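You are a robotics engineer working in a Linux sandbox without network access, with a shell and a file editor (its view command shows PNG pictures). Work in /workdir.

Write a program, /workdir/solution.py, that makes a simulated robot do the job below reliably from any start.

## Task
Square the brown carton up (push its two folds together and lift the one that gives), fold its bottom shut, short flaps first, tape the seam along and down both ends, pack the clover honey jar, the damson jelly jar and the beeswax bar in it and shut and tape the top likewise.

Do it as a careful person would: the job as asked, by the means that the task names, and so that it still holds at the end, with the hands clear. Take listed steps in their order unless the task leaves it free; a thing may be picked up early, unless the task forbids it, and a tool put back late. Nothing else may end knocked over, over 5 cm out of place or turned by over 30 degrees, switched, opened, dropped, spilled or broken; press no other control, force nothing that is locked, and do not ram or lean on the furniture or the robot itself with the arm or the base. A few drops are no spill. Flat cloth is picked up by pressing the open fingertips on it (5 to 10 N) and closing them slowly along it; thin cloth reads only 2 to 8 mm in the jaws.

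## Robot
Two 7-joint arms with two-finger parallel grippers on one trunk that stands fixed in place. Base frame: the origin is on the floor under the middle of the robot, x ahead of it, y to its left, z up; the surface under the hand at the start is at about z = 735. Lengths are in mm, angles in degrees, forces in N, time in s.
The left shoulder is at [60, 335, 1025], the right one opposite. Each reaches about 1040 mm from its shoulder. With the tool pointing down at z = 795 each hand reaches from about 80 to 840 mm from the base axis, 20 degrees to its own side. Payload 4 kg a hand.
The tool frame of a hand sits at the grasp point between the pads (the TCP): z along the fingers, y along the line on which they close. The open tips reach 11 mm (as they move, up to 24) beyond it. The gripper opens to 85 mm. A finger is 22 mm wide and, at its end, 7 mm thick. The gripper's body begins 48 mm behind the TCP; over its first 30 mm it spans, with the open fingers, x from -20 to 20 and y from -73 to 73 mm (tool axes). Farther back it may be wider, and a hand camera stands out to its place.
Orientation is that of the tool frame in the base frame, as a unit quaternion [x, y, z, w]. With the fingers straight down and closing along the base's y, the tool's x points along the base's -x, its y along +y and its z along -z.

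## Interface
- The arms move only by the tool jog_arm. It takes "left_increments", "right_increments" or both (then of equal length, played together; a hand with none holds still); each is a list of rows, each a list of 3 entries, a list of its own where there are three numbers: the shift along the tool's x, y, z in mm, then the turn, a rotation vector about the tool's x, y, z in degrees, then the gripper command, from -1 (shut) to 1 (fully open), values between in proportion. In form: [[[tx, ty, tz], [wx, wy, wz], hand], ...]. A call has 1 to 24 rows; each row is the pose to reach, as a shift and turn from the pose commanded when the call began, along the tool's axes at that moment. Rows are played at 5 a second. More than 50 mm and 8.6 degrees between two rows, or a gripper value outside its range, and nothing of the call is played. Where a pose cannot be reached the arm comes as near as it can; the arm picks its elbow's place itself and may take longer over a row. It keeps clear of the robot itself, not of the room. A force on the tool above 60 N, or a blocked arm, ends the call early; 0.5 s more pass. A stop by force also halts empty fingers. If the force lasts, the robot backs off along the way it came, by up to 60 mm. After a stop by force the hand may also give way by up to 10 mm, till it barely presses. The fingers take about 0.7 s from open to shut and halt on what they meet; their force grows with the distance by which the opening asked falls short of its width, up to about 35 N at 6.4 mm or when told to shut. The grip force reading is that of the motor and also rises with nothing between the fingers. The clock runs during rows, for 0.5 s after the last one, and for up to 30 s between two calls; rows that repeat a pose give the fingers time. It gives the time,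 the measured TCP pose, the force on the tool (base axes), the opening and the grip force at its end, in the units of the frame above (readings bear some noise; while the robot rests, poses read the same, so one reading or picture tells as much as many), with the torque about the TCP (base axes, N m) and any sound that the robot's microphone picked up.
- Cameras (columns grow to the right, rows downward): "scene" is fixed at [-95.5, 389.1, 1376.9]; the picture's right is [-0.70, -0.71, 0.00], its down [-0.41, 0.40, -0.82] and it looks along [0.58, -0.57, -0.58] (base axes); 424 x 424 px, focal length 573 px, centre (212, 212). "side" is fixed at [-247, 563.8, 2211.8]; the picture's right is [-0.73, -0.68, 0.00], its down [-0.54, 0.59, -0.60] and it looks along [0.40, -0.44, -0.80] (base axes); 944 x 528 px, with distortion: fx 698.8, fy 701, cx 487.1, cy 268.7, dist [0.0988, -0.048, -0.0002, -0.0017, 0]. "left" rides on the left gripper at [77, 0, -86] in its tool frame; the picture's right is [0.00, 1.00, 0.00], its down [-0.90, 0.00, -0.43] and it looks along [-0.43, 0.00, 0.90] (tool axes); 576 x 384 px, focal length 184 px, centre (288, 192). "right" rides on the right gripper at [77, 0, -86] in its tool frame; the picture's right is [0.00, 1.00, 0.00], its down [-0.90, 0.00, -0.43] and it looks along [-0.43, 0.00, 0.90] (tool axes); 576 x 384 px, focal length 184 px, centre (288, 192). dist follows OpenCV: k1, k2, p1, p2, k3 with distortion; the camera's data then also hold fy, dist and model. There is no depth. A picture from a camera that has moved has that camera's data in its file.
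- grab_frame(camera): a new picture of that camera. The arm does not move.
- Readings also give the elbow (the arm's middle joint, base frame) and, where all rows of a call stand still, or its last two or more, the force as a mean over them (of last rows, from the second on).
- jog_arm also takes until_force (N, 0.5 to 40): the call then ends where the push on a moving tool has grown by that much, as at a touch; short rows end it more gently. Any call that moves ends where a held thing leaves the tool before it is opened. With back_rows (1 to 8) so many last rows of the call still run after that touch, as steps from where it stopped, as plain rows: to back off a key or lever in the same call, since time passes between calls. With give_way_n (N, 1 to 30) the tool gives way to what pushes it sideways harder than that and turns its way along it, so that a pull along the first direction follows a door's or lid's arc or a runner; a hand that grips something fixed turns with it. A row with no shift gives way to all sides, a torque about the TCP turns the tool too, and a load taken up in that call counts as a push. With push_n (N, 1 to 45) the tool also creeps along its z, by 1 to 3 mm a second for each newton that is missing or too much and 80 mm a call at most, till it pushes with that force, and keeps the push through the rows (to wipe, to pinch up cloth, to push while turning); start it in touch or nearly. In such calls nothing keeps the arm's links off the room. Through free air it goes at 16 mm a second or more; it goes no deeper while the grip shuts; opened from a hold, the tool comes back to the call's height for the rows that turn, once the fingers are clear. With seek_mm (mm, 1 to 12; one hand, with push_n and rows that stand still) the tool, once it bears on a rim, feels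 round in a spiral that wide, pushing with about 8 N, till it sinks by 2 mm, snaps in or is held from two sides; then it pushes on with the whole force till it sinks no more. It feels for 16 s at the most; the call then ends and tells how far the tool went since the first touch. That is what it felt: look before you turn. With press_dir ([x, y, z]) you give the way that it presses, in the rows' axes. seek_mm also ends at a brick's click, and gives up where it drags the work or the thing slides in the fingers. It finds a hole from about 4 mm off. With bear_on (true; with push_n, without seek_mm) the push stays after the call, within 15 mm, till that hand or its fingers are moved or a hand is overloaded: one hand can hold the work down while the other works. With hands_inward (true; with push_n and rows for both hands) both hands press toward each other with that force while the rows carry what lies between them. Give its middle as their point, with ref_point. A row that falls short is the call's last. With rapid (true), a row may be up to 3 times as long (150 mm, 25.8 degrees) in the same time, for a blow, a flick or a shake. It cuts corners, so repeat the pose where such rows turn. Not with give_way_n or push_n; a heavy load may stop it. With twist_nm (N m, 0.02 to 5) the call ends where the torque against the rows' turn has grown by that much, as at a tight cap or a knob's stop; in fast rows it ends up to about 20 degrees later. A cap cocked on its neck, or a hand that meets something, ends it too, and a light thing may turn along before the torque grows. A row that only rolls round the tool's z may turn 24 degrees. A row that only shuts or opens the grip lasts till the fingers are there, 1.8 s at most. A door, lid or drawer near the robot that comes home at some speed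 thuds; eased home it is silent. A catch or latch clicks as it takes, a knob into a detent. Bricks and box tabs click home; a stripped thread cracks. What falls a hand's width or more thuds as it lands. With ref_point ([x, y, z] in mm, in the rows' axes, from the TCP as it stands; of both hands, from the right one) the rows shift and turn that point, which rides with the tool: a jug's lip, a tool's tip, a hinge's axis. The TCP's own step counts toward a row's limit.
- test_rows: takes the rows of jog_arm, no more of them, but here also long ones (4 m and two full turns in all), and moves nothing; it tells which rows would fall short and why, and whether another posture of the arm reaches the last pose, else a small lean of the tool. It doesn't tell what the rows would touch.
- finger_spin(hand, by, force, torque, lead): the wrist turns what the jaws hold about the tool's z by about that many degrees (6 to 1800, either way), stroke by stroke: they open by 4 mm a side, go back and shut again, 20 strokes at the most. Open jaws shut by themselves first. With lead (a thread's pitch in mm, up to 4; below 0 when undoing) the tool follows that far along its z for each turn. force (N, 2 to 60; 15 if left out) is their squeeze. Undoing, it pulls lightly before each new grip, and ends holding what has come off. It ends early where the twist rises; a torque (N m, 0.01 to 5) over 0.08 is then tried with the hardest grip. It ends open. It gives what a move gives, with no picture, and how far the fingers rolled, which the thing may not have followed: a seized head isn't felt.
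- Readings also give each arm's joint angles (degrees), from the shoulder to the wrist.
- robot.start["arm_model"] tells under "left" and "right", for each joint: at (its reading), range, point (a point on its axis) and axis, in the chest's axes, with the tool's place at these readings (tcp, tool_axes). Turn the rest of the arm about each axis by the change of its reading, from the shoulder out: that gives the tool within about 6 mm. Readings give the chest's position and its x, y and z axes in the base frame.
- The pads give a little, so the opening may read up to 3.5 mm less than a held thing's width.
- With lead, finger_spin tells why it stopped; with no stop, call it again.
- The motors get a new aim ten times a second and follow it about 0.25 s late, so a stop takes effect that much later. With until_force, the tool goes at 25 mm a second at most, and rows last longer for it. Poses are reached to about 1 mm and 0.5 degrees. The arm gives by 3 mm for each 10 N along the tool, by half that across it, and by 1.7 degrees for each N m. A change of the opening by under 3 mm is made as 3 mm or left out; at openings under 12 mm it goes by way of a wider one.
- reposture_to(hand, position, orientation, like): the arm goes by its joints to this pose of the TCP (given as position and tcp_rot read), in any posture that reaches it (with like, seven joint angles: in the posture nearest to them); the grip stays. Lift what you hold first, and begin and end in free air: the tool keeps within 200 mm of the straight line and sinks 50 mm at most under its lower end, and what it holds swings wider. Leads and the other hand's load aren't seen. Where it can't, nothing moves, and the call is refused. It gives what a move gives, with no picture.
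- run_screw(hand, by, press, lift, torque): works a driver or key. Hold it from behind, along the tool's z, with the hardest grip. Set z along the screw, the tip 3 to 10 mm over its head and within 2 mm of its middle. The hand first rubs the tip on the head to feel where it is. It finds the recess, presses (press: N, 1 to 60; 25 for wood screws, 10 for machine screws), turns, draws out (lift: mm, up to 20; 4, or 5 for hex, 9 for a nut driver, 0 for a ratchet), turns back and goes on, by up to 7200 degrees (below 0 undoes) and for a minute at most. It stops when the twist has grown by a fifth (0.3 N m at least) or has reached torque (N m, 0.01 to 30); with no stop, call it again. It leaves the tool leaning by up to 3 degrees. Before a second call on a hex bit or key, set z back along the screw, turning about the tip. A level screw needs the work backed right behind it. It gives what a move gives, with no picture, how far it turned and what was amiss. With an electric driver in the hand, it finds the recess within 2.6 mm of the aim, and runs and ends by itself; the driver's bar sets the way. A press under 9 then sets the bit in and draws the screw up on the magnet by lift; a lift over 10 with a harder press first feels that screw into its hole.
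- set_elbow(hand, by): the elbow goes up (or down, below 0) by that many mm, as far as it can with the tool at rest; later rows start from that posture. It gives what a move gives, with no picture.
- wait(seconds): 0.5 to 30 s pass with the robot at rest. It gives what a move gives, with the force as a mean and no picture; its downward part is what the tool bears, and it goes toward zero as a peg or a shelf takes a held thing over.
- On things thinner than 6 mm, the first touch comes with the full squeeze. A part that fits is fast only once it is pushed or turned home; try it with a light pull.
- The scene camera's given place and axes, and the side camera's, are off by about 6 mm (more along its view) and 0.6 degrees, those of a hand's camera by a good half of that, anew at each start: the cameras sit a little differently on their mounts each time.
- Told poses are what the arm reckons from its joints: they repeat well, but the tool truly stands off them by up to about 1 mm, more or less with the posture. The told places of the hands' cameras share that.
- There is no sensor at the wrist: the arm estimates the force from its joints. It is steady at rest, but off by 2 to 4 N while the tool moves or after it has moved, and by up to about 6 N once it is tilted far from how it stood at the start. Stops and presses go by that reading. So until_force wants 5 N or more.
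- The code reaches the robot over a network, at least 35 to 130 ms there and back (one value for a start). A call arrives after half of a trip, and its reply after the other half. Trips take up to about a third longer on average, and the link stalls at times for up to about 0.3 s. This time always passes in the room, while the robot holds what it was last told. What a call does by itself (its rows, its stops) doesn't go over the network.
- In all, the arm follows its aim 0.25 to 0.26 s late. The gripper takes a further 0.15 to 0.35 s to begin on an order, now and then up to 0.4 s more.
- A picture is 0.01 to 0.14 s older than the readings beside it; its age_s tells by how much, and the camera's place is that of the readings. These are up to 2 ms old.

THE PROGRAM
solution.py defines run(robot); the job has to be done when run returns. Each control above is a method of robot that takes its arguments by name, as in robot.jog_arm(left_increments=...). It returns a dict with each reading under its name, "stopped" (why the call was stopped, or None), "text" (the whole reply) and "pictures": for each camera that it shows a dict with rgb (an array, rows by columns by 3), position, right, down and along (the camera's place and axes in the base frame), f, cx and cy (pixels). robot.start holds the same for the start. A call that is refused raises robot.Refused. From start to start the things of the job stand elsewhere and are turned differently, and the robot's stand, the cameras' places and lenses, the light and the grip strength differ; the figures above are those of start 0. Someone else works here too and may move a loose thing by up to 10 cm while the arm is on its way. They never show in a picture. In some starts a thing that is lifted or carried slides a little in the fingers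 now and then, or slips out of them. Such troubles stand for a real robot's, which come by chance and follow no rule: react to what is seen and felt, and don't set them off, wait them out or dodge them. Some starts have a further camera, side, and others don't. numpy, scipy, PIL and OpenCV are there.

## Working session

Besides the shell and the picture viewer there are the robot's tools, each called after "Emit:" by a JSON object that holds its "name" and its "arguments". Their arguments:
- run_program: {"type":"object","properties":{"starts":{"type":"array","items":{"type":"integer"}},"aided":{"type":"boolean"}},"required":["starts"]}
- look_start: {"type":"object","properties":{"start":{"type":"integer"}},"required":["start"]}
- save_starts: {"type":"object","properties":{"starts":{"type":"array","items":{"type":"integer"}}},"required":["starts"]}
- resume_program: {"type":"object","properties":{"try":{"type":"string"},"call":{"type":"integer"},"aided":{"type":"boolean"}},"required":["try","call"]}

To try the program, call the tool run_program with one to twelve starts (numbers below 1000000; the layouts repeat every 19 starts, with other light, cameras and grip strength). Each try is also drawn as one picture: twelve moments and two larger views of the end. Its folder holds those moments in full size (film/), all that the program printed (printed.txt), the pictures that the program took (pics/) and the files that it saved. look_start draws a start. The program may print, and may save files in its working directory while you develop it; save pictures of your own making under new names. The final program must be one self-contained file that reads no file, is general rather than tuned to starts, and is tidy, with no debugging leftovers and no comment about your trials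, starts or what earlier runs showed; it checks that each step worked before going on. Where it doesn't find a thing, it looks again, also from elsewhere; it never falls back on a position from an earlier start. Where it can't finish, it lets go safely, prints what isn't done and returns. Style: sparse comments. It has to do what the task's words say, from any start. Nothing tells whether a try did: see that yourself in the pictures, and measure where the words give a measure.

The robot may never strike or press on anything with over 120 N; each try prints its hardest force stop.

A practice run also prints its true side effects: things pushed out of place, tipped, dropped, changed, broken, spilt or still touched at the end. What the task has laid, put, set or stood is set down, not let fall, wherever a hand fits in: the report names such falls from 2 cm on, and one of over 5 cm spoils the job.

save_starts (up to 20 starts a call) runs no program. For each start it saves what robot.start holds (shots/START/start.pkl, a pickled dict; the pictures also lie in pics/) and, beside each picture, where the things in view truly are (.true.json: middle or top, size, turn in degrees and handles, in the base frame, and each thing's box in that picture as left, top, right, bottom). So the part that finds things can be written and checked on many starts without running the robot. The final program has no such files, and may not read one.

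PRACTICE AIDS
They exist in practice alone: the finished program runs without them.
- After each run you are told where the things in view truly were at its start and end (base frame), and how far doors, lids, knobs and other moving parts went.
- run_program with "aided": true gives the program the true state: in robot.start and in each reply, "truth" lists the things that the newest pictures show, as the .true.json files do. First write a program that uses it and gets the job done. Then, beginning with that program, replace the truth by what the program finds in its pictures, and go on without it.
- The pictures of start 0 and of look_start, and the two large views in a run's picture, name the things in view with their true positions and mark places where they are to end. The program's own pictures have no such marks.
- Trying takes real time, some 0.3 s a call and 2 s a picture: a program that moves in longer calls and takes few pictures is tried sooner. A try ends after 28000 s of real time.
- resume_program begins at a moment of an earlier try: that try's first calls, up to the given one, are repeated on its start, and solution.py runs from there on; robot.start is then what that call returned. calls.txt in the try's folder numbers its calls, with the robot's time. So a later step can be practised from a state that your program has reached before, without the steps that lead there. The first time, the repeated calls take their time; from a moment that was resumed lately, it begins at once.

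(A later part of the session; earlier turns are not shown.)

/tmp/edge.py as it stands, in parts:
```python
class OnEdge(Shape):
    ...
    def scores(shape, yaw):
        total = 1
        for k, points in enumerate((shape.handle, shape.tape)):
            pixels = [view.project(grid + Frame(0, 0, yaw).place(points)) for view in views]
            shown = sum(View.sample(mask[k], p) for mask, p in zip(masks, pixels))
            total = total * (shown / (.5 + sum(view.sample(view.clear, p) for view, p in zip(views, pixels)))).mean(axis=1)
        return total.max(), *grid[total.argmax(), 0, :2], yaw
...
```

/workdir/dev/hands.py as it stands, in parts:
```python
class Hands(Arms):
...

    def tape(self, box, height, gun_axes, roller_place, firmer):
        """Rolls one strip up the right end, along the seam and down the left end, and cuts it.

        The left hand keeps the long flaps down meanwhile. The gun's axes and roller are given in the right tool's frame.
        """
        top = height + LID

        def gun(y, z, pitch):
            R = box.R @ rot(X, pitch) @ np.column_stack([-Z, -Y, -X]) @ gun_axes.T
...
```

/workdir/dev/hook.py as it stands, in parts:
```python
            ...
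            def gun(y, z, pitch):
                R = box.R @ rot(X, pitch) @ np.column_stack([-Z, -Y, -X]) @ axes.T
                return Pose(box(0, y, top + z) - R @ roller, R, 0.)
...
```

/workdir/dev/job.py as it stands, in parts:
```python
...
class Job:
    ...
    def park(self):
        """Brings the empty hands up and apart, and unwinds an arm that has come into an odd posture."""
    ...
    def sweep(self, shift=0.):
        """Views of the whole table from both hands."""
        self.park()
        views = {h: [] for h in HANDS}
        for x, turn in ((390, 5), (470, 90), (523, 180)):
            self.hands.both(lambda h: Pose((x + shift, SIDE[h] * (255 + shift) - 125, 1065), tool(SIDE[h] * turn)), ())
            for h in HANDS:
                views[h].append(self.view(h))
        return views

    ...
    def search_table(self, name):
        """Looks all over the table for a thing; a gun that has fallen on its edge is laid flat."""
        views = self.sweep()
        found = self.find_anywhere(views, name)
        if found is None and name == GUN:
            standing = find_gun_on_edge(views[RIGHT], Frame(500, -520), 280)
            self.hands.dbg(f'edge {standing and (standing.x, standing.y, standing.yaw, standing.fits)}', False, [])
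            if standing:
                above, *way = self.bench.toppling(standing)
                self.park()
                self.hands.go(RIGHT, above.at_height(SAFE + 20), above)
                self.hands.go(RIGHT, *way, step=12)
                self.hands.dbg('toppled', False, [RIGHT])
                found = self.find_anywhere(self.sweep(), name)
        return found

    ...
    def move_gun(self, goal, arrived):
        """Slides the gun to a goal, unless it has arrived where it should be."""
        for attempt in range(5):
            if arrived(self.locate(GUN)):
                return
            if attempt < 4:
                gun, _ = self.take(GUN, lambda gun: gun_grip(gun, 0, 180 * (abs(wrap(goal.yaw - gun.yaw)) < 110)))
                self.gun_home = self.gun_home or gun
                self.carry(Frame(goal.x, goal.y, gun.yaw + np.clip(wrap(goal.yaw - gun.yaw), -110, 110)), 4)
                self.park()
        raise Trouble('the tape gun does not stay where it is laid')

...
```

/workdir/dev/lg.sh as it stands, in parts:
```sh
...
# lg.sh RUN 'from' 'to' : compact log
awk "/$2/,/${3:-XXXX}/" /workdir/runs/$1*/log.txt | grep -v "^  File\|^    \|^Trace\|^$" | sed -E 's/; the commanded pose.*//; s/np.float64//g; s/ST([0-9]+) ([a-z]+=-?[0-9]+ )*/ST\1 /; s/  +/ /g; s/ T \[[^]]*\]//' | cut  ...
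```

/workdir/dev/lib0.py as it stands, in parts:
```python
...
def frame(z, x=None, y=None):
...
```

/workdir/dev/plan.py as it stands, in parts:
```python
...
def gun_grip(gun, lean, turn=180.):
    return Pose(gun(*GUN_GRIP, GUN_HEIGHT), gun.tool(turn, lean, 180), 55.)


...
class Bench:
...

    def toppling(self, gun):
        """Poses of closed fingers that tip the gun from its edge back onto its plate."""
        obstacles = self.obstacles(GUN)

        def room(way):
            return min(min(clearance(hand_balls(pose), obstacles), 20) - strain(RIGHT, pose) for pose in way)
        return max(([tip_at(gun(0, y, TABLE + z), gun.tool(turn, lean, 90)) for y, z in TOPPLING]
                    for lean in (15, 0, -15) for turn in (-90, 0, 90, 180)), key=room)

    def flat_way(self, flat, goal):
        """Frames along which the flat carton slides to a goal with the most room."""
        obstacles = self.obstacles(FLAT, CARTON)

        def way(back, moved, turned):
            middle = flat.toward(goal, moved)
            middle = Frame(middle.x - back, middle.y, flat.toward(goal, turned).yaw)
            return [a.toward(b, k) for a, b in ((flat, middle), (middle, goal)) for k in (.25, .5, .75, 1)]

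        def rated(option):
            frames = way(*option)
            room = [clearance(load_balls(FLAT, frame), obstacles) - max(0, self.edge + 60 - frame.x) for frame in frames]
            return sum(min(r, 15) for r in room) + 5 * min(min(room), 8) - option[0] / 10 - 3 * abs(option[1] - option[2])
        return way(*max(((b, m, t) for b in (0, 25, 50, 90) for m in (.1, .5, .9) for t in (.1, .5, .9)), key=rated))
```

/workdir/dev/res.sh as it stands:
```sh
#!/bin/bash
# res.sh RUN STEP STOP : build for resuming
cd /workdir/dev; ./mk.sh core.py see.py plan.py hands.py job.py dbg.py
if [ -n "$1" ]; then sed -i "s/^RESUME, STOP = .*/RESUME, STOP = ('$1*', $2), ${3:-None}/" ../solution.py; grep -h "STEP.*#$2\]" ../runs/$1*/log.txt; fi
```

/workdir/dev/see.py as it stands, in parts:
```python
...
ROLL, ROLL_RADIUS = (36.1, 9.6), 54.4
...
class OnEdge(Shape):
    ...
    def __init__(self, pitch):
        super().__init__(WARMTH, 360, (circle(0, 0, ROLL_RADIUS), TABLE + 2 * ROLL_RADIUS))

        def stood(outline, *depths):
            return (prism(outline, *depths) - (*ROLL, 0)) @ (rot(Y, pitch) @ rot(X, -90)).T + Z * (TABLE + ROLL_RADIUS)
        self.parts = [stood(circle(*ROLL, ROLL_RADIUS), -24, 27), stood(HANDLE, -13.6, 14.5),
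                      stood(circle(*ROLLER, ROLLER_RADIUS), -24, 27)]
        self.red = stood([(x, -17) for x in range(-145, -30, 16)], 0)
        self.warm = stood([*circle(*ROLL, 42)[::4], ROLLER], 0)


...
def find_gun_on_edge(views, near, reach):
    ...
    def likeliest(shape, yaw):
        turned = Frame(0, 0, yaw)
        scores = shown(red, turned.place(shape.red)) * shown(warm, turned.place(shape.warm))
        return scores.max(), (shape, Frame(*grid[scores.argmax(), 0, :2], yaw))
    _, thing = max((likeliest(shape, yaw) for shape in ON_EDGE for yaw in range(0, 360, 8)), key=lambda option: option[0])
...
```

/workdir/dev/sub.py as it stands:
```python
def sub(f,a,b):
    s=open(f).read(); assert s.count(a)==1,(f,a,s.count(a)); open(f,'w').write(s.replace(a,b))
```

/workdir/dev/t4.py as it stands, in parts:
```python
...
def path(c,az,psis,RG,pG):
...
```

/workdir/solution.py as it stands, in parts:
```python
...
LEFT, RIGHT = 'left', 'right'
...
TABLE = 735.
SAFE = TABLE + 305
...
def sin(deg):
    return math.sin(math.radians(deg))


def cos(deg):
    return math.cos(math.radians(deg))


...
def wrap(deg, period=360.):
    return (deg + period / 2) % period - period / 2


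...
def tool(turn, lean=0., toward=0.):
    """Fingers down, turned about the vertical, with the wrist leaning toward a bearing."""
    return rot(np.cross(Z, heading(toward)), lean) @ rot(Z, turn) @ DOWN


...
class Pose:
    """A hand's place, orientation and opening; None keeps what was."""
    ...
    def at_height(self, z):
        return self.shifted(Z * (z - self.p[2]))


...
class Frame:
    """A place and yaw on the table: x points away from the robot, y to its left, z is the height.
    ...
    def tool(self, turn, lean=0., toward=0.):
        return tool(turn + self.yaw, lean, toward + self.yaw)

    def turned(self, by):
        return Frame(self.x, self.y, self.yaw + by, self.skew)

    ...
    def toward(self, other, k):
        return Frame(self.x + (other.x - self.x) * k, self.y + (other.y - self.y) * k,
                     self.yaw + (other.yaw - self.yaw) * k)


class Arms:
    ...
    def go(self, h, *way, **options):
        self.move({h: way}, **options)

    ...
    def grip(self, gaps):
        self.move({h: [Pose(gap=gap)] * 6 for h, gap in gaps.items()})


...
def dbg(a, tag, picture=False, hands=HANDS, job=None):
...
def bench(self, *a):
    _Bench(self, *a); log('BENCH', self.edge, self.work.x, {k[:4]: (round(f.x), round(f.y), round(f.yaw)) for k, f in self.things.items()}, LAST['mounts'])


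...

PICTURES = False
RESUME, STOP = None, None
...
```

Emit:
{"name": "run_program", "arguments": {"starts": [27,30,33,35,38,20], "aided": true}}

```text
start 27: the program ran to its end; ended at 258 s after 152 calls; force stops 0; side effects: porch tape gun is still touched; picture: runs/062_start27/film.png
truly, at the start (base frame, mm): clover honey jar middle [443.0, 163.0, 768.0], turned -12.0 degrees; brown carton inside top [302.0, -38.0, 813.0], turned -76.0 degrees; damson jelly jar middle [595.0, -20.0, 768.0], turned -171.0 degrees; beeswax bar middle [561.0, 97.0, 747.0], turned 168.0 degrees; brown carton back top flap middle [468.0, -151.0, 746.0], turned to 0.0 degrees (shut 90.0, open 0.0); brown carton back wall middle [382.0, -172.0, 746.0], turned to 178.0 degrees (shut 90.0, open 0.0); carton leaflet middle [748.0, -127.0, 868.0], turned -92.0 degrees; brown carton front top flap middle [431.0, -5.0, 737.0], turned to 0.0 degrees (shut 90.0, open 0.0); brown carton back bottom flap middle [295.0, -194.0, 746.0], turned to 0.0 degrees (shut 90.0, open 0.0); brown carton left top flap middle [419.0, 28.0, 743.0], turned to 0.0 degrees (shut 90.0, open 0.0); brown carton left wall middle [337.0, 7.0, 743.0], turned to 2.0 degrees (shut 90.0, open 0.0); brown carton front bottom flap middle [259.0, -48.0, 737.0], turned to 0.0 degrees (shut 90.0, open 0.0); brown carton left bottom flap middle [254.0, -13.0, 743.0], turned to 0.0 degrees (shut 90.0, open 0.0); red tape gun middle [568.0, -547.0, 764.0], turned 5.0 degrees
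truly, at the end (base frame, mm): clover honey jar middle [443.0, 163.0, 768.0], turned -12.0 degrees; brown carton inside top [302.0, -38.0, 813.0], turned -76.0 degrees; damson jelly jar middle [619.0, 214.0, 768.0], turned -172.0 degrees; beeswax bar middle [561.0, 97.0, 747.0], turned 168.0 degrees; red tape gun middle [583.0, -626.0, 765.0], turned 7.0 degrees; gift tags tin middle [820.0, -800.0, 770.0], turned -90.0 degrees; brown carton left top flap middle [419.0, 28.0, 743.0], turned to 0.0 degrees (shut 90.0, open 0.0); brown carton front top flap middle [431.0, -5.0, 737.0], turned to 0.0 degrees (shut 90.0, open 0.0); brown carton left wall middle [337.0, 7.0, 743.0], turned to 2.0 degrees (shut 90.0, open 0.0); brown carton back top flap middle [468.0, -151.0, 746.0], turned to 0.0 degrees (shut 90.0, open 0.0); carton leaflet middle [782.0, -118.0, 868.0], turned -83.0 degrees; brown carton left bottom flap middle [254.0, -13.0, 743.0], turned to 0.0 degrees (shut 90.0, open 0.0)
truly, parts that move: brown carton back top flap turns from 90 (shut) to 0 (open) degrees: 0 at the start, 0 to 0 on the way, 0 at the end; brown carton back wall turns from 90 (shut) to 0 (open) degrees: 178 at the start, 178 to 178 on the way, 178 at the end; brown carton front top flap turns from 90 (shut) to 0 (open) degrees: 0 at the start, 0 to 0 on the way, 0 at the end; brown carton back bottom flap turns from 90 (shut) to 0 (open) degrees: 0 at the start, 0 to 0 on the way, 0 at the end; brown carton left top flap turns from 90 (shut) to 0 (open) degrees: 0 at the start, 0 to 0 on the way, 0 at the end; brown carton left wall turns from 90 (shut) to 0 (open) degrees: 2 at the start, 2 to 2 on the way, 2 at the end; brown carton front bottom flap turns from 90 (shut) to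 0 (open) degrees: 0 at the start, 0 to 0 on the way, 0 at the end; brown carton left bottom flap turns from 90 (shut) to 0 (open) degrees: 0 at the start, 0 to 0 on the way, 0 at the end
drop 0.75 ([541.0, -465.0, 822.0], 116.0, 90)
  then ([663.0, -385.0, 764.0], 160.0, 0)
stop at 0.9 the right hand is out of reach
real 313

start 30: the program ran to its end; ended at 171 s after 108 calls; force stops 0; side effects: none; picture: runs/062_start30/film.png
truly, at the start (base frame, mm): brown carton middle [480.0, -205.0, 737.0], turned -90.0 degrees; clover honey jar middle [343.0, 15.0, 768.0], turned 177.0 degrees; brown carton inside top [435.0, -205.0, 813.0], turned -90.0 degrees; damson jelly jar middle [483.0, 87.0, 768.0], turned 68.0 degrees; beeswax bar middle [649.0, 0.0, 747.0], turned 41.0 degrees; brown carton back wall middle [480.0, -355.0, 746.0], turned to 178.0 degrees (shut 90.0, open 0.0); brown carton back bottom flap middle [391.0, -355.0, 746.0], turned to 0.0 degrees (shut 90.0, open 0.0); brown carton left wall middle [480.0, -170.0, 743.0], turned to 2.0 degrees (shut 90.0, open 0.0); brown carton back top flap middle [569.0, -355.0, 746.0], turned to 0.0 degrees (shut 90.0, open 0.0); brown carton front bottom flap middle [391.0, -205.0, 737.0], turned to 0.0 degrees (shut 90.0, open 0.0); brown carton right wall middle [480.0, -390.0, 739.0], turned to 2.0 degrees (shut 90.0, open 0.0); brown carton left bottom flap middle [395.0, -170.0, 743.0], turned to 0.0 degrees (shut 90.0, open 0.0); brown carton front top flap middle [569.0, -205.0, 737.0], turned to 0.0 degrees (shut 90.0, open 0.0); brown carton right bottom flap middle [395.0, -390.0, 739.0], turned to -0.0 degrees (shut 90.0, open 0.0); brown carton left top flap middle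 [565.0, -170.0, 743.0], turned to 0.0 degrees (shut 90.0, open 0.0); brown carton right top flap middle [565.0, -390.0, 739.0], turned to -0.0 degrees (shut 90.0, open 0.0)
truly, at the end (base frame, mm): brown carton middle [469.0, -190.0, 741.0], turned -90.0 degrees; clover honey jar middle [400.0, 215.0, 768.0], turned 177.0 degrees; brown carton inside top [424.0, -192.0, 817.0], turned -90.0 degrees; damson jelly jar middle [479.0, 116.0, 768.0], turned 68.0 degrees; beeswax bar middle [649.0, 0.0, 747.0], turned 41.0 degrees; red tape gun middle [518.0, -364.0, 793.0], turned 138.0 degrees; brown carton back top flap middle [557.0, -340.0, 744.0], turned to 0.4 degrees (shut 90.0, open 0.0); brown carton back wall middle [468.0, -340.0, 744.0], turned to 178.0 degrees (shut 90.0, open 0.0); brown carton right top flap middle [553.0, -375.0, 737.0], turned to 0.0 degrees (shut 90.0, open 0.0); brown carton right wall middle [468.0, -375.0, 737.0], turned to 2.0 degrees (shut 90.0, open 0.0); brown carton back bottom flap middle [379.0, -340.0, 744.0], turned to 0.1 degrees (shut 90.0, open 0.0); brown carton right bottom flap middle [383.0, -374.0, 737.0], turned to 0.2 degrees (shut 90.0, open 0.0); brown carton front top flap middle [558.0, -190.0, 741.0], turned to 0.3 degrees (shut 90.0, open 0.0); carton leaflet middle [809.0, -300.0, 868.0], turned -90.0 degrees; brown carton left top flap middle [554.0, -155.0, 748.0], turned to 0.1 degrees (shut 90.0, open 0.0); brown carton left wall middle [469.0, -155.0, 748.0], turned to 2.0 degrees (shut 90.0, open 0.0)
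truly, parts that move: brown carton back wall turns from 90 (shut) to 0 (open) degrees: 178 at the start, 178 to 178 on the way, 178 at the end; brown carton back bottom flap turns from 90 (shut) to 0 (open) degrees: 0 at the start, 0 to 0.1 on the way, 0.1 at the end; brown carton left wall turns from 90 (shut) to 0 (open) degrees: 2 at the start, 2 to 2 on the way, 2 at the end; brown carton back top flap turns from 90 (shut) to 0 (open) degrees: 0 at the start, 0 to 0.4 on the way, 0.4 at the end; brown carton front bottom flap turns from 90 (shut) to 0 (open) degrees: 0 at the start, 0 to 0.1 on the way, 0.1 at the end; brown carton right wall turns from 90 (shut) to 0 (open) degrees: 2 at the start, 2 to 2 on the way, 2 at the end; brown carton left bottom flap turns from 90 (shut) to 0 (open) degrees: 0 at the start, 0 to 0.1 on the way, 0.1 at the end; brown carton front top flap turns from 90 (shut) to 0 (open) degrees: 0 at the start, 0 to 0.3 on the way, 0.3 at the end
drop 1.5 ([518.0, -364.0, 793.0], 138.0, 91)
stop at 1.5 the tape gun was not found
real 199

start 33: the program ran to its end; ended at 128 s after 81 calls; force stops 0; side effects: none; picture: runs/062_start33/film.png
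truly, at the start (base frame, mm): brown carton middle [323.0, -162.0, 737.0], turned -17.0 degrees; clover honey jar middle [436.0, 174.0, 768.0], turned -170.0 degrees; brown carton inside top [310.0, -205.0, 813.0], turned -17.0 degrees; damson jelly jar middle [426.0, 15.0, 768.0], turned -87.0 degrees; beeswax bar middle [337.0, 189.0, 747.0], turned 137.0 degrees; brown carton back bottom flap middle [441.0, -290.0, 746.0], turned to 0.0 degrees (shut 90.0, open 0.0); brown carton back wall middle [466.0, -205.0, 746.0], turned to 178.0 degrees (shut 90.0, open 0.0); brown carton right wall middle [500.0, -215.0, 739.0], turned to 2.0 degrees (shut 90.0, open 0.0); brown carton back top flap middle [492.0, -120.0, 746.0], turned to 0.0 degrees (shut 90.0, open 0.0); brown carton right top flap middle [524.0, -133.0, 739.0], turned to -0.0 degrees (shut 90.0, open 0.0); brown carton front bottom flap middle [297.0, -247.0, 737.0], turned to 0.0 degrees (shut 90.0, open 0.0); carton leaflet middle [723.0, -143.0, 868.0], turned -97.0 degrees; brown carton left bottom flap middle [265.0, -233.0, 743.0], turned to 0.0 degrees (shut 90.0, open 0.0); brown carton front top flap middle [348.0, -77.0, 737.0], turned to 0.0 degrees (shut 90.0, open 0.0); brown carton left top flap middle [313.0, -71.0, 743.0], turned to 0.0 degrees (shut 90.0, open 0.0); brown carton left wall middle [289.0, -152.0, 743.0], turned to 2.0 degrees (shut 90.0, open 0.0)
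truly, at the end (base frame, mm): brown carton middle [323.0, -162.0, 737.0], turned -17.0 degrees; clover honey jar middle [436.0, 174.0, 768.0], turned -170.0 degrees; brown carton inside top [310.0, -205.0, 813.0], turned -17.0 degrees; damson jelly jar middle [560.0, 114.0, 768.0], turned -87.0 degrees; beeswax bar middle [399.0, 296.0, 747.0], turned 137.0 degrees; red tape gun middle [392.0, -607.0, 764.0], turned 17.0 degrees; brown carton back bottom flap middle [441.0, -290.0, 746.0], turned to 0.0 degrees (shut 90.0, open 0.0); brown carton right bottom flap middle [476.0, -296.0, 739.0], turned to -0.0 degrees (shut 90.0, open 0.0); brown carton front bottom flap middle [297.0, -247.0, 737.0], turned to 0.0 degrees (shut 90.0, open 0.0); brown carton back top flap middle [492.0, -120.0, 746.0], turned to 0.0 degrees (shut 90.0, open 0.0); brown carton front top flap middle [348.0, -77.0, 737.0], turned to 0.0 degrees (shut 90.0, open 0.0); brown carton left top flap middle [313.0, -71.0, 743.0], turned to 0.0 degrees (shut 90.0, open 0.0); brown carton left bottom flap middle [265.0, -233.0, 743.0], turned to 0.0 degrees (shut 90.0, open 0.0); brown carton right top flap middle [524.0, -133.0, 739.0], turned to -0.0 degrees (shut 90.0, open 0.0); carton leaflet middle [723.0, -143.0, 868.0], turned -97.0 degrees; brown carton back wall middle [466.0, -205.0, 746.0], turned to 178.0 degrees (shut 90.0, open 0.0)
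truly, parts that move: brown carton back bottom flap turns from 90 (shut) to 0 (open) degrees: 0 at the start, 0 to 0 on the way, 0 at the end; brown carton back wall turns from 90 (shut) to 0 (open) degrees: 178 at the start, 178 to 178 on the way, 178 at the end; brown carton right wall turns from 90 (shut) to 0 (open) degrees: 2 at the start, 2 to 2 on the way, 2 at the end; brown carton back top flap turns from 90 (shut) to 0 (open) degrees: 0 at the start, 0 to 0 on the way, 0 at the end; brown carton right top flap turns from 90 (shut) to 0 (open) degrees: -0 at the start, -0 to -0 on the way, -0 at the end; brown carton front bottom flap turns from 90 (shut) to 0 (open) degrees: 0 at the start, 0 to 0 on the way, 0 at the end; brown carton left bottom flap turns from 90 (shut) to 0 (open) degrees: 0 at the start, 0 to 0 on the way, 0 at the end; brown carton front top flap turns from 90 (shut) to 0 (open) degrees: 0 at the start, 0 to 0 on the way, 0 at the end
stop at 0.75 stopped in row 5 (right hand): the held thing left the tool; the commanded pose is now the measured one
real 145

start 35: the program ran to its end; ended at 340 s after 201 calls; force stops 0; side effects: none; picture: runs/062_start35/film.png
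truly, at the start (base frame, mm): brown carton middle [478.0, -238.0, 737.0], turned -126.0 degrees; clover honey jar middle [325.0, 24.0, 768.0], turned 59.0 degrees; brown carton inside top [441.0, -212.0, 813.0], turned -126.0 degrees; damson jelly jar middle [532.0, 102.0, 768.0], turned 0.0 degrees; beeswax bar middle [440.0, -16.0, 747.0], turned -23.0 degrees; brown carton back top flap middle [462.0, -412.0, 746.0], turned to 0.0 degrees (shut 90.0, open 0.0); brown carton right top flap middle [438.0, -438.0, 739.0], turned to -0.0 degrees (shut 90.0, open 0.0); red tape gun middle [464.0, -550.0, 764.0], turned 22.0 degrees; brown carton back wall middle [390.0, -360.0, 746.0], turned to 178.0 degrees (shut 90.0, open 0.0); brown carton right wall middle [369.0, -388.0, 739.0], turned to 2.0 degrees (shut 90.0, open 0.0); brown carton front top flap middle [550.0, -290.0, 737.0], turned to 0.0 degrees (shut 90.0, open 0.0); brown carton back bottom flap middle [318.0, -308.0, 746.0], turned to 0.0 degrees (shut 90.0, open 0.0); brown carton left top flap middle [567.0, -259.0, 743.0], turned to 0.0 degrees (shut 90.0, open 0.0); brown carton right bottom flap middle [300.0, -338.0, 739.0], turned to -0.0 degrees (shut 90.0, open 0.0); brown carton left wall middle [498.0, -210.0, 743.0], turned to 2.0 degrees (shut 90.0, open 0.0); brown carton front bottom flap middle [406.0, -186.0, 737.0], turned to 0.0 degrees (shut 90.0, open 0.0)
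truly, at the end (base frame, mm): brown carton middle [472.0, -230.0, 737.0], turned -127.0 degrees; clover honey jar middle [420.0, 176.0, 768.0], turned 59.0 degrees; brown carton inside top [437.0, -203.0, 813.0], turned -127.0 degrees; damson jelly jar middle [532.0, 102.0, 768.0], turned 0.0 degrees; beeswax bar middle [540.0, 234.0, 747.0], turned -23.0 degrees; red tape gun middle [622.0, -501.0, 784.0], turned 147.0 degrees; brown carton back top flap middle [453.0, -403.0, 746.0], turned to 0.5 degrees (shut 90.0, open 0.0); brown carton back wall middle [382.0, -349.0, 746.0], turned to 178.0 degrees (shut 90.0, open 0.0); brown carton front top flap middle [543.0, -283.0, 737.0], turned to 0.1 degrees (shut 90.0, open 0.0); brown carton left top flap middle [561.0, -253.0, 743.0], turned to 0.3 degrees (shut 90.0, open 0.0); carton leaflet middle [790.0, -274.0, 868.0], turned -88.0 degrees; brown carton left bottom flap middle [426.0, -150.0, 743.0], turned to 0.0 degrees (shut 90.0, open 0.0); brown carton back bottom flap middle [311.0, -296.0, 746.0], turned to 0.0 degrees (shut 90.0, open 0.0); brown carton right bottom flap middle [293.0, -326.0, 739.0], turned to 0.0 degrees (shut 90.0, open 0.0); brown carton left wall middle [493.0, -202.0, 743.0], turned to 2.0 degrees (shut 90.0, open 0.0)
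truly, parts that move: brown carton back top flap turns from 90 (shut) to 0 (open) degrees: 0 at the start, 0 to 0.5 on the way, 0.5 at the end; brown carton right top flap turns from 90 (shut) to 0 (open) degrees: -0 at the start, -0.1 to -0 on the way, -0.1 at the end; brown carton back wall turns from 90 (shut) to 0 (open) degrees: 178 at the start, 178 to 178 on the way, 178 at the end; brown carton right wall turns from 90 (shut) to 0 (open) degrees: 2 at the start, 2 to 2 on the way, 2 at the end; brown carton front top flap turns from 90 (shut) to 0 (open) degrees: 0 at the start, 0 to 0.1 on the way, 0.1 at the end; brown carton back bottom flap turns from 90 (shut) to 0 (open) degrees: 0 at the start, 0 to 0 on the way, 0 at the end; brown carton left top flap turns from 90 (shut) to 0 (open) degrees: 0 at the start, 0 to 0.4 on the way, 0.3 at the end; brown carton right bottom flap turns from 90 (shut) to 0 (open) degrees: -0 at the start, -0 to -0 on the way, 0 at the end
drop 0.75 ([618.0, -452.0, 764.0], 117.0, 0)
  then ([618.0, -452.0, 764.0], 117.0, 0)
drop 0.9 ([622.0, -501.0, 784.0], 147.0, 90)
stop at 0.9 the right hand is out of reach
real 390

start 38: the program ran to its end; ended at 254 s after 153 calls; force stops 0; side effects: none; picture: runs/062_start38/film.png
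truly, at the start (base frame, mm): brown carton middle [499.0, -106.0, 737.0], turned -100.0 degrees; clover honey jar middle [410.0, 66.0, 768.0], turned 76.0 degrees; brown carton inside top [455.0, -98.0, 813.0], turned -100.0 degrees; damson jelly jar middle [304.0, 23.0, 768.0], turned 44.0 degrees; beeswax bar middle [659.0, 30.0, 747.0], turned 131.0 degrees; brown carton back wall middle [473.0, -254.0, 746.0], turned to 178.0 degrees (shut 90.0, open 0.0); brown carton back bottom flap middle [385.0, -238.0, 746.0], turned to 0.0 degrees (shut 90.0, open 0.0); brown carton back top flap middle [560.0, -269.0, 746.0], turned to 0.0 degrees (shut 90.0, open 0.0); carton leaflet middle [738.0, -299.0, 868.0], turned -90.0 degrees; brown carton left wall middle [505.0, -71.0, 743.0], turned to 2.0 degrees (shut 90.0, open 0.0); brown carton left bottom flap middle [421.0, -57.0, 743.0], turned to 0.0 degrees (shut 90.0, open 0.0); brown carton front bottom flap middle [411.0, -90.0, 737.0], turned to 0.0 degrees (shut 90.0, open 0.0); brown carton front top flap middle [586.0, -121.0, 737.0], turned to 0.0 degrees (shut 90.0, open 0.0); brown carton left top flap middle [589.0, -86.0, 743.0], turned to 0.0 degrees (shut 90.0, open 0.0); red tape gun middle [454.0, -591.0, 764.0], turned 2.0 degrees
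truly, at the end (base frame, mm): brown carton middle [491.0, -44.0, 737.0], turned -109.0 degrees; clover honey jar middle [460.0, 134.0, 768.0], turned 76.0 degrees; brown carton inside top [449.0, -30.0, 814.0], turned -109.0 degrees; damson jelly jar middle [380.0, 234.0, 768.0], turned 43.0 degrees; beeswax bar middle [660.0, 31.0, 747.0], turned 131.0 degrees; red tape gun middle [566.0, -376.0, 802.0], turned 176.0 degrees; carton leaflet middle [742.0, -298.0, 868.0], turned -89.0 degrees; brown carton left wall middle [503.0, -11.0, 743.0], turned to 2.0 degrees (shut 90.0, open 0.0); brown carton left bottom flap middle [422.0, 16.0, 743.0], turned to 0.0 degrees (shut 90.0, open 0.0); brown carton back top flap middle [527.0, -215.0, 746.0], turned to 0.1 degrees (shut 90.0, open 0.0); brown carton left top flap middle [583.0, -38.0, 743.0], turned to 0.0 degrees (shut 90.0, open 0.0); brown carton front bottom flap middle [407.0, -16.0, 737.0], turned to 0.0 degrees (shut 90.0, open 0.0); brown carton back wall middle [443.0, -186.0, 746.0], turned to 178.0 degrees (shut 90.0, open 0.0); brown carton front top flap middle [575.0, -73.0, 737.0], turned to -0.0 degrees (shut 90.0, open 0.0); brown carton back bottom flap middle [359.0, -158.0, 746.0], turned to 0.0 degrees (shut 90.0, open 0.0)
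truly, parts that move: brown carton back wall turns from 90 (shut) to 0 (open) degrees: 178 at the start, 178 to 178 on the way, 178 at the end; brown carton back bottom flap turns from 90 (shut) to 0 (open) degrees: 0 at the start, 0 to 0 on the way, 0 at the end; brown carton back top flap turns from 90 (shut) to 0 (open) degrees: 0 at the start, 0 to 0.1 on the way, 0.1 at the end; brown carton left wall turns from 90 (shut) to 0 (open) degrees: 2 at the start, 2 to 2 on the way, 2 at the end; brown carton left bottom flap turns from 90 (shut) to 0 (open) degrees: 0 at the start, 0 to 0 on the way, 0 at the end; brown carton front bottom flap turns from 90 (shut) to 0 (open) degrees: 0 at the start, 0 to 0 on the way, 0 at the end; brown carton front top flap turns from 90 (shut) to 0 (open) degrees: 0 at the start, 0 to 0 on the way, -0 at the end; brown carton left top flap turns from 90 (shut) to 0 (open) degrees: 0 at the start, 0 to 0 on the way, 0 at the end
drop 1.0 ([523.0, -429.0, 822.0], 130.0, 90)
stop at 1.0 the tape gun was not found
real 287

start 20: the program ran to its end; ended at 228 s after 133 calls; force stops 0; side effects: porch tape gun is still touched; picture: runs/062_start20/film.png
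truly, at the start (base frame, mm): brown carton middle [350.0, 59.0, 737.0], turned -59.0 degrees; clover honey jar middle [514.0, 164.0, 768.0], turned -23.0 degrees; brown carton inside top [311.0, 36.0, 813.0], turned -59.0 degrees; damson jelly jar middle [458.0, 269.0, 768.0], turned 63.0 degrees; beeswax bar middle [298.0, 303.0, 747.0], turned 15.0 degrees; brown carton back wall middle [427.0, -70.0, 746.0], turned to 178.0 degrees (shut 90.0, open 0.0); brown carton left wall middle [331.0, 89.0, 743.0], turned to 2.0 degrees (shut 90.0, open 0.0); brown carton front bottom flap middle [273.0, 13.0, 737.0], turned to 0.0 degrees (shut 90.0, open 0.0); brown carton back bottom flap middle [351.0, -116.0, 746.0], turned to 0.0 degrees (shut 90.0, open 0.0); brown carton left bottom flap middle [259.0, 45.0, 743.0], turned to 0.0 degrees (shut 90.0, open 0.0); brown carton front top flap middle [426.0, 104.0, 737.0], turned to 0.0 degrees (shut 90.0, open 0.0); brown carton back top flap middle [503.0, -24.0, 746.0], turned to 0.0 degrees (shut 90.0, open 0.0); brown carton left top flap middle [404.0, 133.0, 743.0], turned to 0.0 degrees (shut 90.0, open 0.0); carton leaflet middle [736.0, -140.0, 868.0], turned -97.0 degrees
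truly, at the end (base frame, mm): clover honey jar middle [514.0, 164.0, 768.0], turned -23.0 degrees; brown carton inside top [311.0, 36.0, 813.0], turned -59.0 degrees; damson jelly jar middle [458.0, 269.0, 768.0], turned 63.0 degrees; beeswax bar middle [298.0, 303.0, 747.0], turned 15.0 degrees; red tape gun middle [577.0, -628.0, 768.0], turned 7.0 degrees; brown carton left top flap middle [404.0, 133.0, 743.0], turned to 0.0 degrees (shut 90.0, open 0.0); brown carton front top flap middle [426.0, 104.0, 737.0], turned to 0.0 degrees (shut 90.0, open 0.0); brown carton back top flap middle [503.0, -24.0, 746.0], turned to 0.0 degrees (shut 90.0, open 0.0); brown carton left wall middle [331.0, 89.0, 743.0], turned to 2.0 degrees (shut 90.0, open 0.0); brown carton back wall middle [427.0, -70.0, 746.0], turned to 178.0 degrees (shut 90.0, open 0.0); carton leaflet middle [739.0, -135.0, 868.0], turned -96.0 degrees; brown carton left bottom flap middle [259.0, 45.0, 743.0], turned to 0.0 degrees (shut 90.0, open 0.0); brown carton front bottom flap middle [273.0, 13.0, 737.0], turned to 0.0 degrees (shut 90.0, open 0.0); brown carton back bottom flap middle [351.0, -116.0, 746.0], turned to 0.0 degrees (shut 90.0, open 0.0)
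truly, parts that move: brown carton back wall turns from 90 (shut) to 0 (open) degrees: 178 at the start, 178 to 178 on the way, 178 at the end; brown carton left wall turns from 90 (shut) to 0 (open) degrees: 2 at the start, 2 to 2 on the way, 2 at the end; brown carton front bottom flap turns from 90 (shut) to 0 (open) degrees: 0 at the start, 0 to 0 on the way, 0 at the end; brown carton back bottom flap turns from 90 (shut) to 0 (open) degrees: 0 at the start, 0 to 0 on the way, 0 at the end; brown carton left bottom flap turns from 90 (shut) to 0 (open) degrees: 0 at the start, 0 to 0 on the way, 0 at the end; brown carton front top flap turns from 90 (shut) to 0 (open) degrees: 0 at the start, 0 to 0 on the way, 0 at the end; brown carton back top flap turns from 90 (shut) to 0 (open) degrees: 0 at the start, 0 to 0 on the way, 0 at the end; brown carton left top flap turns from 90 (shut) to 0 (open) degrees: 0 at the start, 0 to 0 on the way, 0 at the end
drop 0.8 ([535.0, -458.0, 822.0], 105.0, 90)
  then ([668.0, -415.0, 764.0], 155.0, 0)
stop at 0.75 the right hand is out of reach
real 277
```

```bash
cd /workdir/dev; for s in 27 30 35 38 20; do echo "=== $s"; grep -E "edge|toppled|NOTE|find tape|LOST" -A0 ../runs/062_start$s/log.txt | cut -c1-220 | tail -22; done
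```

```text
=== 27
--
   find tape gun 540.5 -618.9 5.2 sk 0.0 fits 1.00 seen 1.00
--
   find tape gun 540.5 -619.0 5.1 sk 0.0 fits 1.00 seen 1.00
--
   find tape gun None
--
   find tape gun None
   find tape gun None
[edge (534.8039281336106, -448.2448231256845, 116.19581808042341, np.float64(0.7888563049853372))] t=177.5 n=109
--
[toppled] t=196.0 n=113
--
   find tape gun 663.1 -384.2 160.2 sk 0.0 fits 0.95 seen 0.84
--
   find tape gun 662.7 -383.6 160.3 sk -0.0 fits 0.94 seen 1.00
--
   find tape gun 662.5 -383.6 160.2 sk -0.0 fits 0.93 seen 1.00
--
   find tape gun 662.4 -383.6 160.2 sk -0.0 fits 0.93 seen 1.00
--
   NOTE ['right hand out of reach, approached as far as the arm can: row 12 (row 12: joint 7 at its end (1 is at the shoulder); short by 0.0 mm and 3.0 degrees)']
=== 30
   find tape gun 494.6 -611.5 5.1 sk 0.0 fits 0.98 seen 0.94
--
   find tape gun 494.6 -611.3 5.2 sk 0.0 fits 1.00 seen 1.00
--
   find tape gun 494.7 -611.3 5.2 sk 0.0 fits 1.00 seen 1.00
--
   find tape gun 494.9 -611.3 5.1 sk 0.0 fits 1.00 seen 1.00
--
   find tape gun None
--
   find tape gun None
   find tape gun None
[edge None] t=170.7 n=108
=== 35
--
   find tape gun None
--
   find tape gun 619.4 -451.4 117.5 sk 0.0 fits 0.94 seen 0.95
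--
   find tape gun 619.1 -452.5 117.6 sk 0.0 fits 0.96 seen 1.00
--
   find tape gun 619.3 -452.6 117.6 sk 0.0 fits 0.95 seen 1.00
--
   find tape gun 619.3 -452.5 117.6 sk 0.0 fits 0.95 seen 1.00
--
   find tape gun 546.0 -617.1 25.5 sk 0.0 fits 1.00 seen 1.00
--
   find tape gun 546.2 -617.3 25.6 sk 0.0 fits 1.00 seen 1.00
--
   find tape gun None
--
   find tape gun None
   find tape gun None
[edge (593.3143971437735, -479.54331951271035, 147.02662031601454, np.float64(0.7770034843205574))] t=331.1 n=199
--
   NOTE ['right hand out of reach, approached as far as the arm can: row 17 (row 17: joint 6, 7 at its end (1 is at the shoulder); short by 7.0 mm and 7.0 degrees)']
=== 38
   find tape gun 452.8 -591.8 2.6 sk 0.0 fits 0.98 seen 0.89
--
   find tape gun 453.6 -591.0 2.4 sk 0.0 fits 1.00 seen 1.00
--
   find tape gun 453.4 -590.9 2.4 sk 0.0 fits 1.00 seen 1.00
--
   find tape gun 460.6 -620.7 4.8 sk 0.0 fits 1.00 seen 1.00
--
   find tape gun 460.4 -620.8 4.9 sk 0.0 fits 1.00 seen 1.00
--
   find tape gun 460.7 -620.5 4.8 sk 0.0 fits 0.99 seen 1.00
--
   find tape gun None
--
   find tape gun None
   find tape gun None
[edge (511.7878503883857, -415.60706306291826, 129.65743979388066, np.float64(0.8219584569732937))] t=210.2 n=131
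--
[toppled] t=229.5 n=135
--
   find tape gun None
   find tape gun None
=== 20
--
   find tape gun 440.2 -620.7 15.7 sk 0.0 fits 0.99 seen 1.00
--
   find tape gun 440.4 -620.4 15.6 sk 0.0 fits 1.00 seen 1.00
--
   find tape gun None
--
   find tape gun None
   find tape gun None
[edge (533.937207379646, -441.79511106350395, 105.1294264295053, np.float64(0.7235294117647059))] t=151.1 n=91
--
[toppled] t=169.3 n=95
--
   find tape gun 669.4 -414.1 155.1 sk 0.0 fits 0.95 seen 0.81
--
   find tape gun 669.0 -414.5 155.0 sk -0.0 fits 0.94 seen 1.00
--
   find tape gun 668.9 -414.3 155.1 sk -0.0 fits 0.94 seen 1.00
--
   find tape gun 668.8 -414.3 155.1 sk -0.0 fits 0.95 seen 1.00
--
   NOTE ['right hand out of reach, approached as far as the arm can: row 14 (row 14: joint 7 at its end (1 is at the shoulder); short by 3.0 mm and 6.0 degrees)']
```

```bash
cd /workdir/runs/062_start38; ls | tail -12; ls film | tail -4; grep -n "ST[0-9]" log.txt | tail -8 | sed -E 's/ST([0-9]+) ([a-z]+=-?[0-9]+ )*/ST\1 /' | cut -c1-250
```

```text
d033_right.pkl
d033_right.png
d034_left.pkl
d034_left.png
d035_right.pkl
d035_right.png
film
film.png
log.txt
pics
printed.txt
solution.py
08_157s.png
09_180s.png
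10_216s.png
11_254s.png
104:   ST28 | brown [492, -48, 737] -109 0 | clover [460, 134, 768] 76 0 | damson [380, 234, 768] 43 0 | beeswax [660, 30, 747] 131 0 | red [523, -429, 822] 130 90
105:   ST29 | brown [492, -48, 737] -109 0 | clover [460, 134, 768] 76 0 | damson [380, 234, 768] 43 0 | beeswax [660, 30, 747] 131 0 | red [523, -429, 822] 130 90
117:   ST30 | brown [491, -44, 737] -109 0 | clover [460, 134, 768] 76 0 | damson [380, 234, 768] 43 0 | beeswax [660, 31, 747] 131 0 | red [566, -376, 802] 176 34
118:   ST31 | brown [491, -44, 737] -109 0 | clover [460, 134, 768] 76 0 | damson [380, 234, 768] 43 0 | beeswax [660, 31, 747] 131 0 | red [566, -376, 802] 176 34
119:   ST32 | brown [491, -44, 737] -109 0 | clover [460, 134, 768] 76 0 | damson [380, 234, 768] 43 0 | beeswax [660, 31, 747] 131 0 | red [566, -376, 802] 176 34
120:   ST33 | brown [491, -44, 737] -109 0 | clover [460, 134, 768] 76 0 | damson [380, 234, 768] 43 0 | beeswax [660, 31, 747] 131 0 | red [566, -376, 802] 176 34
121:   ST34 | brown [491, -44, 737] -109 0 | clover [460, 134, 768] 76 0 | damson [380, 234, 768] 43 0 | beeswax [660, 31, 747] 131 0 | red [566, -376, 802] 176 34
122:   ST35 | brown [491, -44, 737] -109 0 | clover [460, 134, 768] 76 0 | damson [380, 234, 768] 43 0 | beeswax [660, 31, 747] 131 0 | red [566, -376, 802] 176 34
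```

View /workdir/runs/062_start38/film.png

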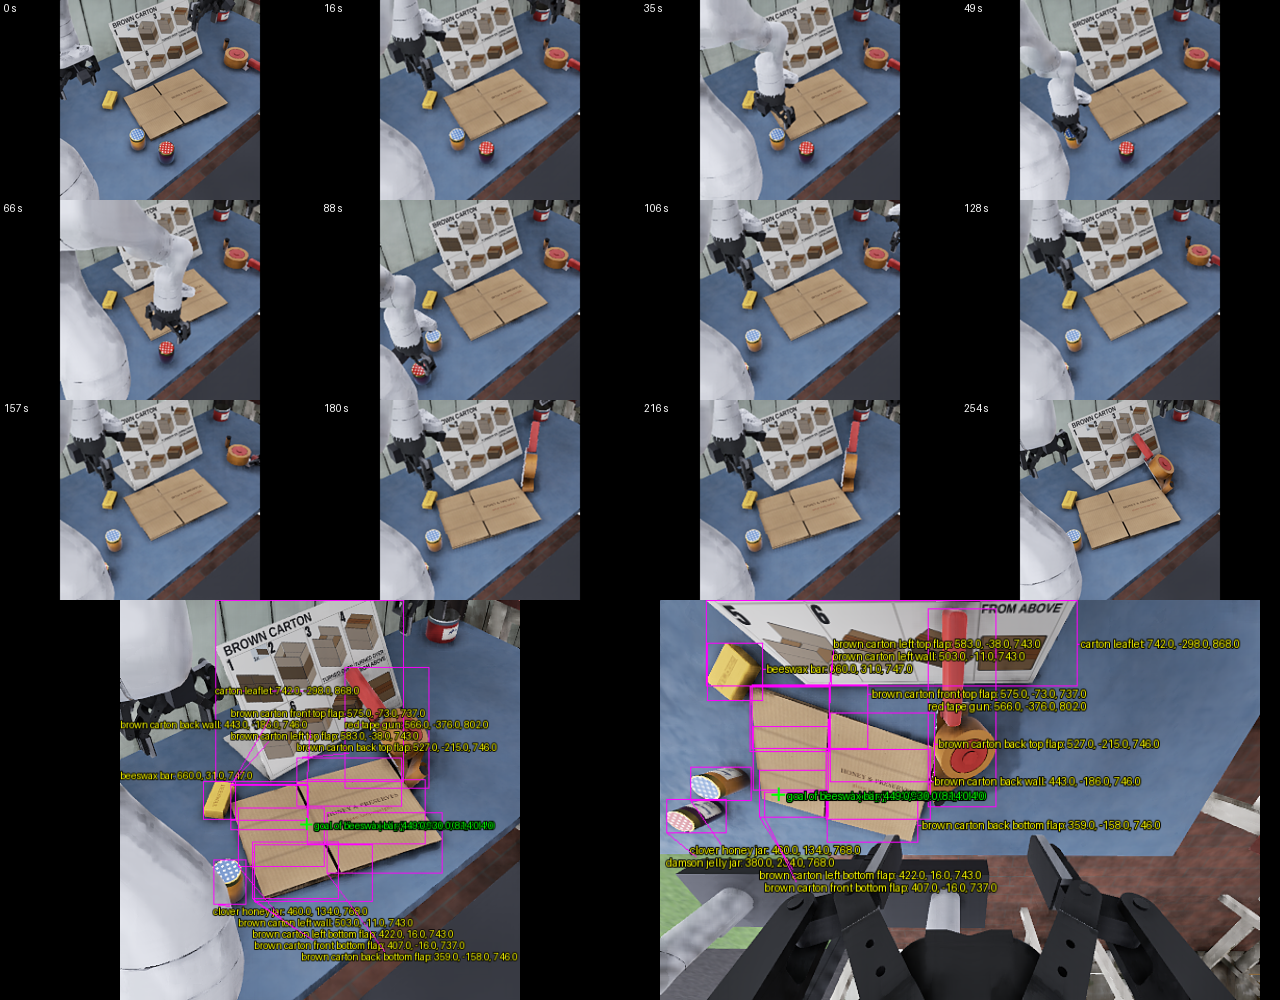

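```bash
cd /workdir/dev; cat > /tmp/p.py <<'EOF'
import sys,re; sys.path.insert(0,'/workdir/dev')
from sub import sub
s=open('plan.py').read()
a=s.index("    def toppling(self, gun):"); b=s.index("    def flat_way(")
s=s[:a]+s[b:]
s=re.sub(r"TOPPLING = .*\n","",s)
open('plan.py','w').write(s)
sub('see.py', """TABLE + 2 * ROLL_RADIUS))

        def stood""", """TABLE + 2 * ROLL_RADIUS))
        self.folds = (pitch,)

        def stood""")
sub('see.py', """Frame(*grid[scores.argmax(), 0, :2], yaw))""", """Frame(*grid[scores.argmax(), 0, :2], yaw, 0, *shape.folds * 2))""")
sub('job.py', """                above, *way = self.bench.toppling(standing)
                self.park()
                self.hands.go(RIGHT, above.at_height(SAFE + 20), above)
                self.hands.go(RIGHT, *way, step=12)
""", """                self.park()
                self.hands.lay_gun_flat(standing, Frame(self.bench.work.x + 60, -550, 15))
""")
sub('job.py', """gun_grip(gun, 0, 180 * (abs(wrap(goal.yaw - gun.yaw)) < 110)))""", """gun_grip(gun, 0, 180 * (-110 < wrap(gun.yaw) < 150)))""")
sub('job.py', """gun.yaw), -110, 110)), 4)""", """gun.yaw), -80, 80)), 4)""")
sub('hands.py', """    def tape(self, box,""", '''    def lay_gun_flat(self, gun, goal):
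        """Takes the gun on its edge by the roll, slides it to a goal and tips it onto its plate there."""
        pitch = gun.folds[0]
        lean, goal = .7 * pitch - 15, goal.turned(-pitch)
        there = Frame(goal.x, goal.y, wrap(gun.yaw - 45) + 45)

        def on_roll(frame, out, gap, y=0.):
            return Pose(frame(out * sin(lean), y, TABLE + ROLL_RADIUS + out * cos(lean)), frame.tool(180, lean), gap)
        self.go(RIGHT, on_roll(gun, 110, 85).at_height(SAFE + 20), on_roll(gun, 110, 85))
        self.go(RIGHT, on_roll(gun, 42, 85), step=10)
        self.grip({RIGHT: 46.})
        self.dbg('roll gripped', True, [RIGHT])
        self.go(RIGHT, *[on_roll(there.toward(goal, k), 44, 46) for k in np.linspace(0, 1, 7)], step=14, turn=4)
        self.dbg('roll carried', True, [RIGHT])
        self.go(RIGHT, *[on_roll(goal, 42, 85)] * 6, letting_go=True)
        self.go(RIGHT, on_roll(goal, 42, 85, -75), on_roll(goal, 110, 85, -75), step=10)

    def tape(self, box,''')
EOF
python /tmp/p.py; sed -i 's/phases = \[.*\]/phases = [.75, .9, .8, .85]/' hook.py; ./res.sh; sed -i 's/^PICTURES = False/PICTURES = True/' ../solution.py; cat hook.py >> ../solution.py; cat /workdir/runs/062_start33/log.txt | tail -5 | cut -c1-200
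```

```text
[again tape gun 2.6 0.88 0.75] t=116.8 n=77
   r [ 348.6 -634.   864.1] lag [ 0.2 -0.1  0.1] F [-0.8  1.2  0.1] T [-0.2 -0.1 -0.1] 85.2 -104 40 -37 123 -51 28 132
[gripped] t=125.8 n=80
   r [ 348.6 -634.   764.3] lag [ 0.2 -0.1  0.3] F [ 0.  -0.2  0.1] T [-0.1  0.2 -0.2] 22.0 -108 61 -43 124 -53 10 145
   LOST 128.0 stopped in row 5 (right hand): t move go shift
```

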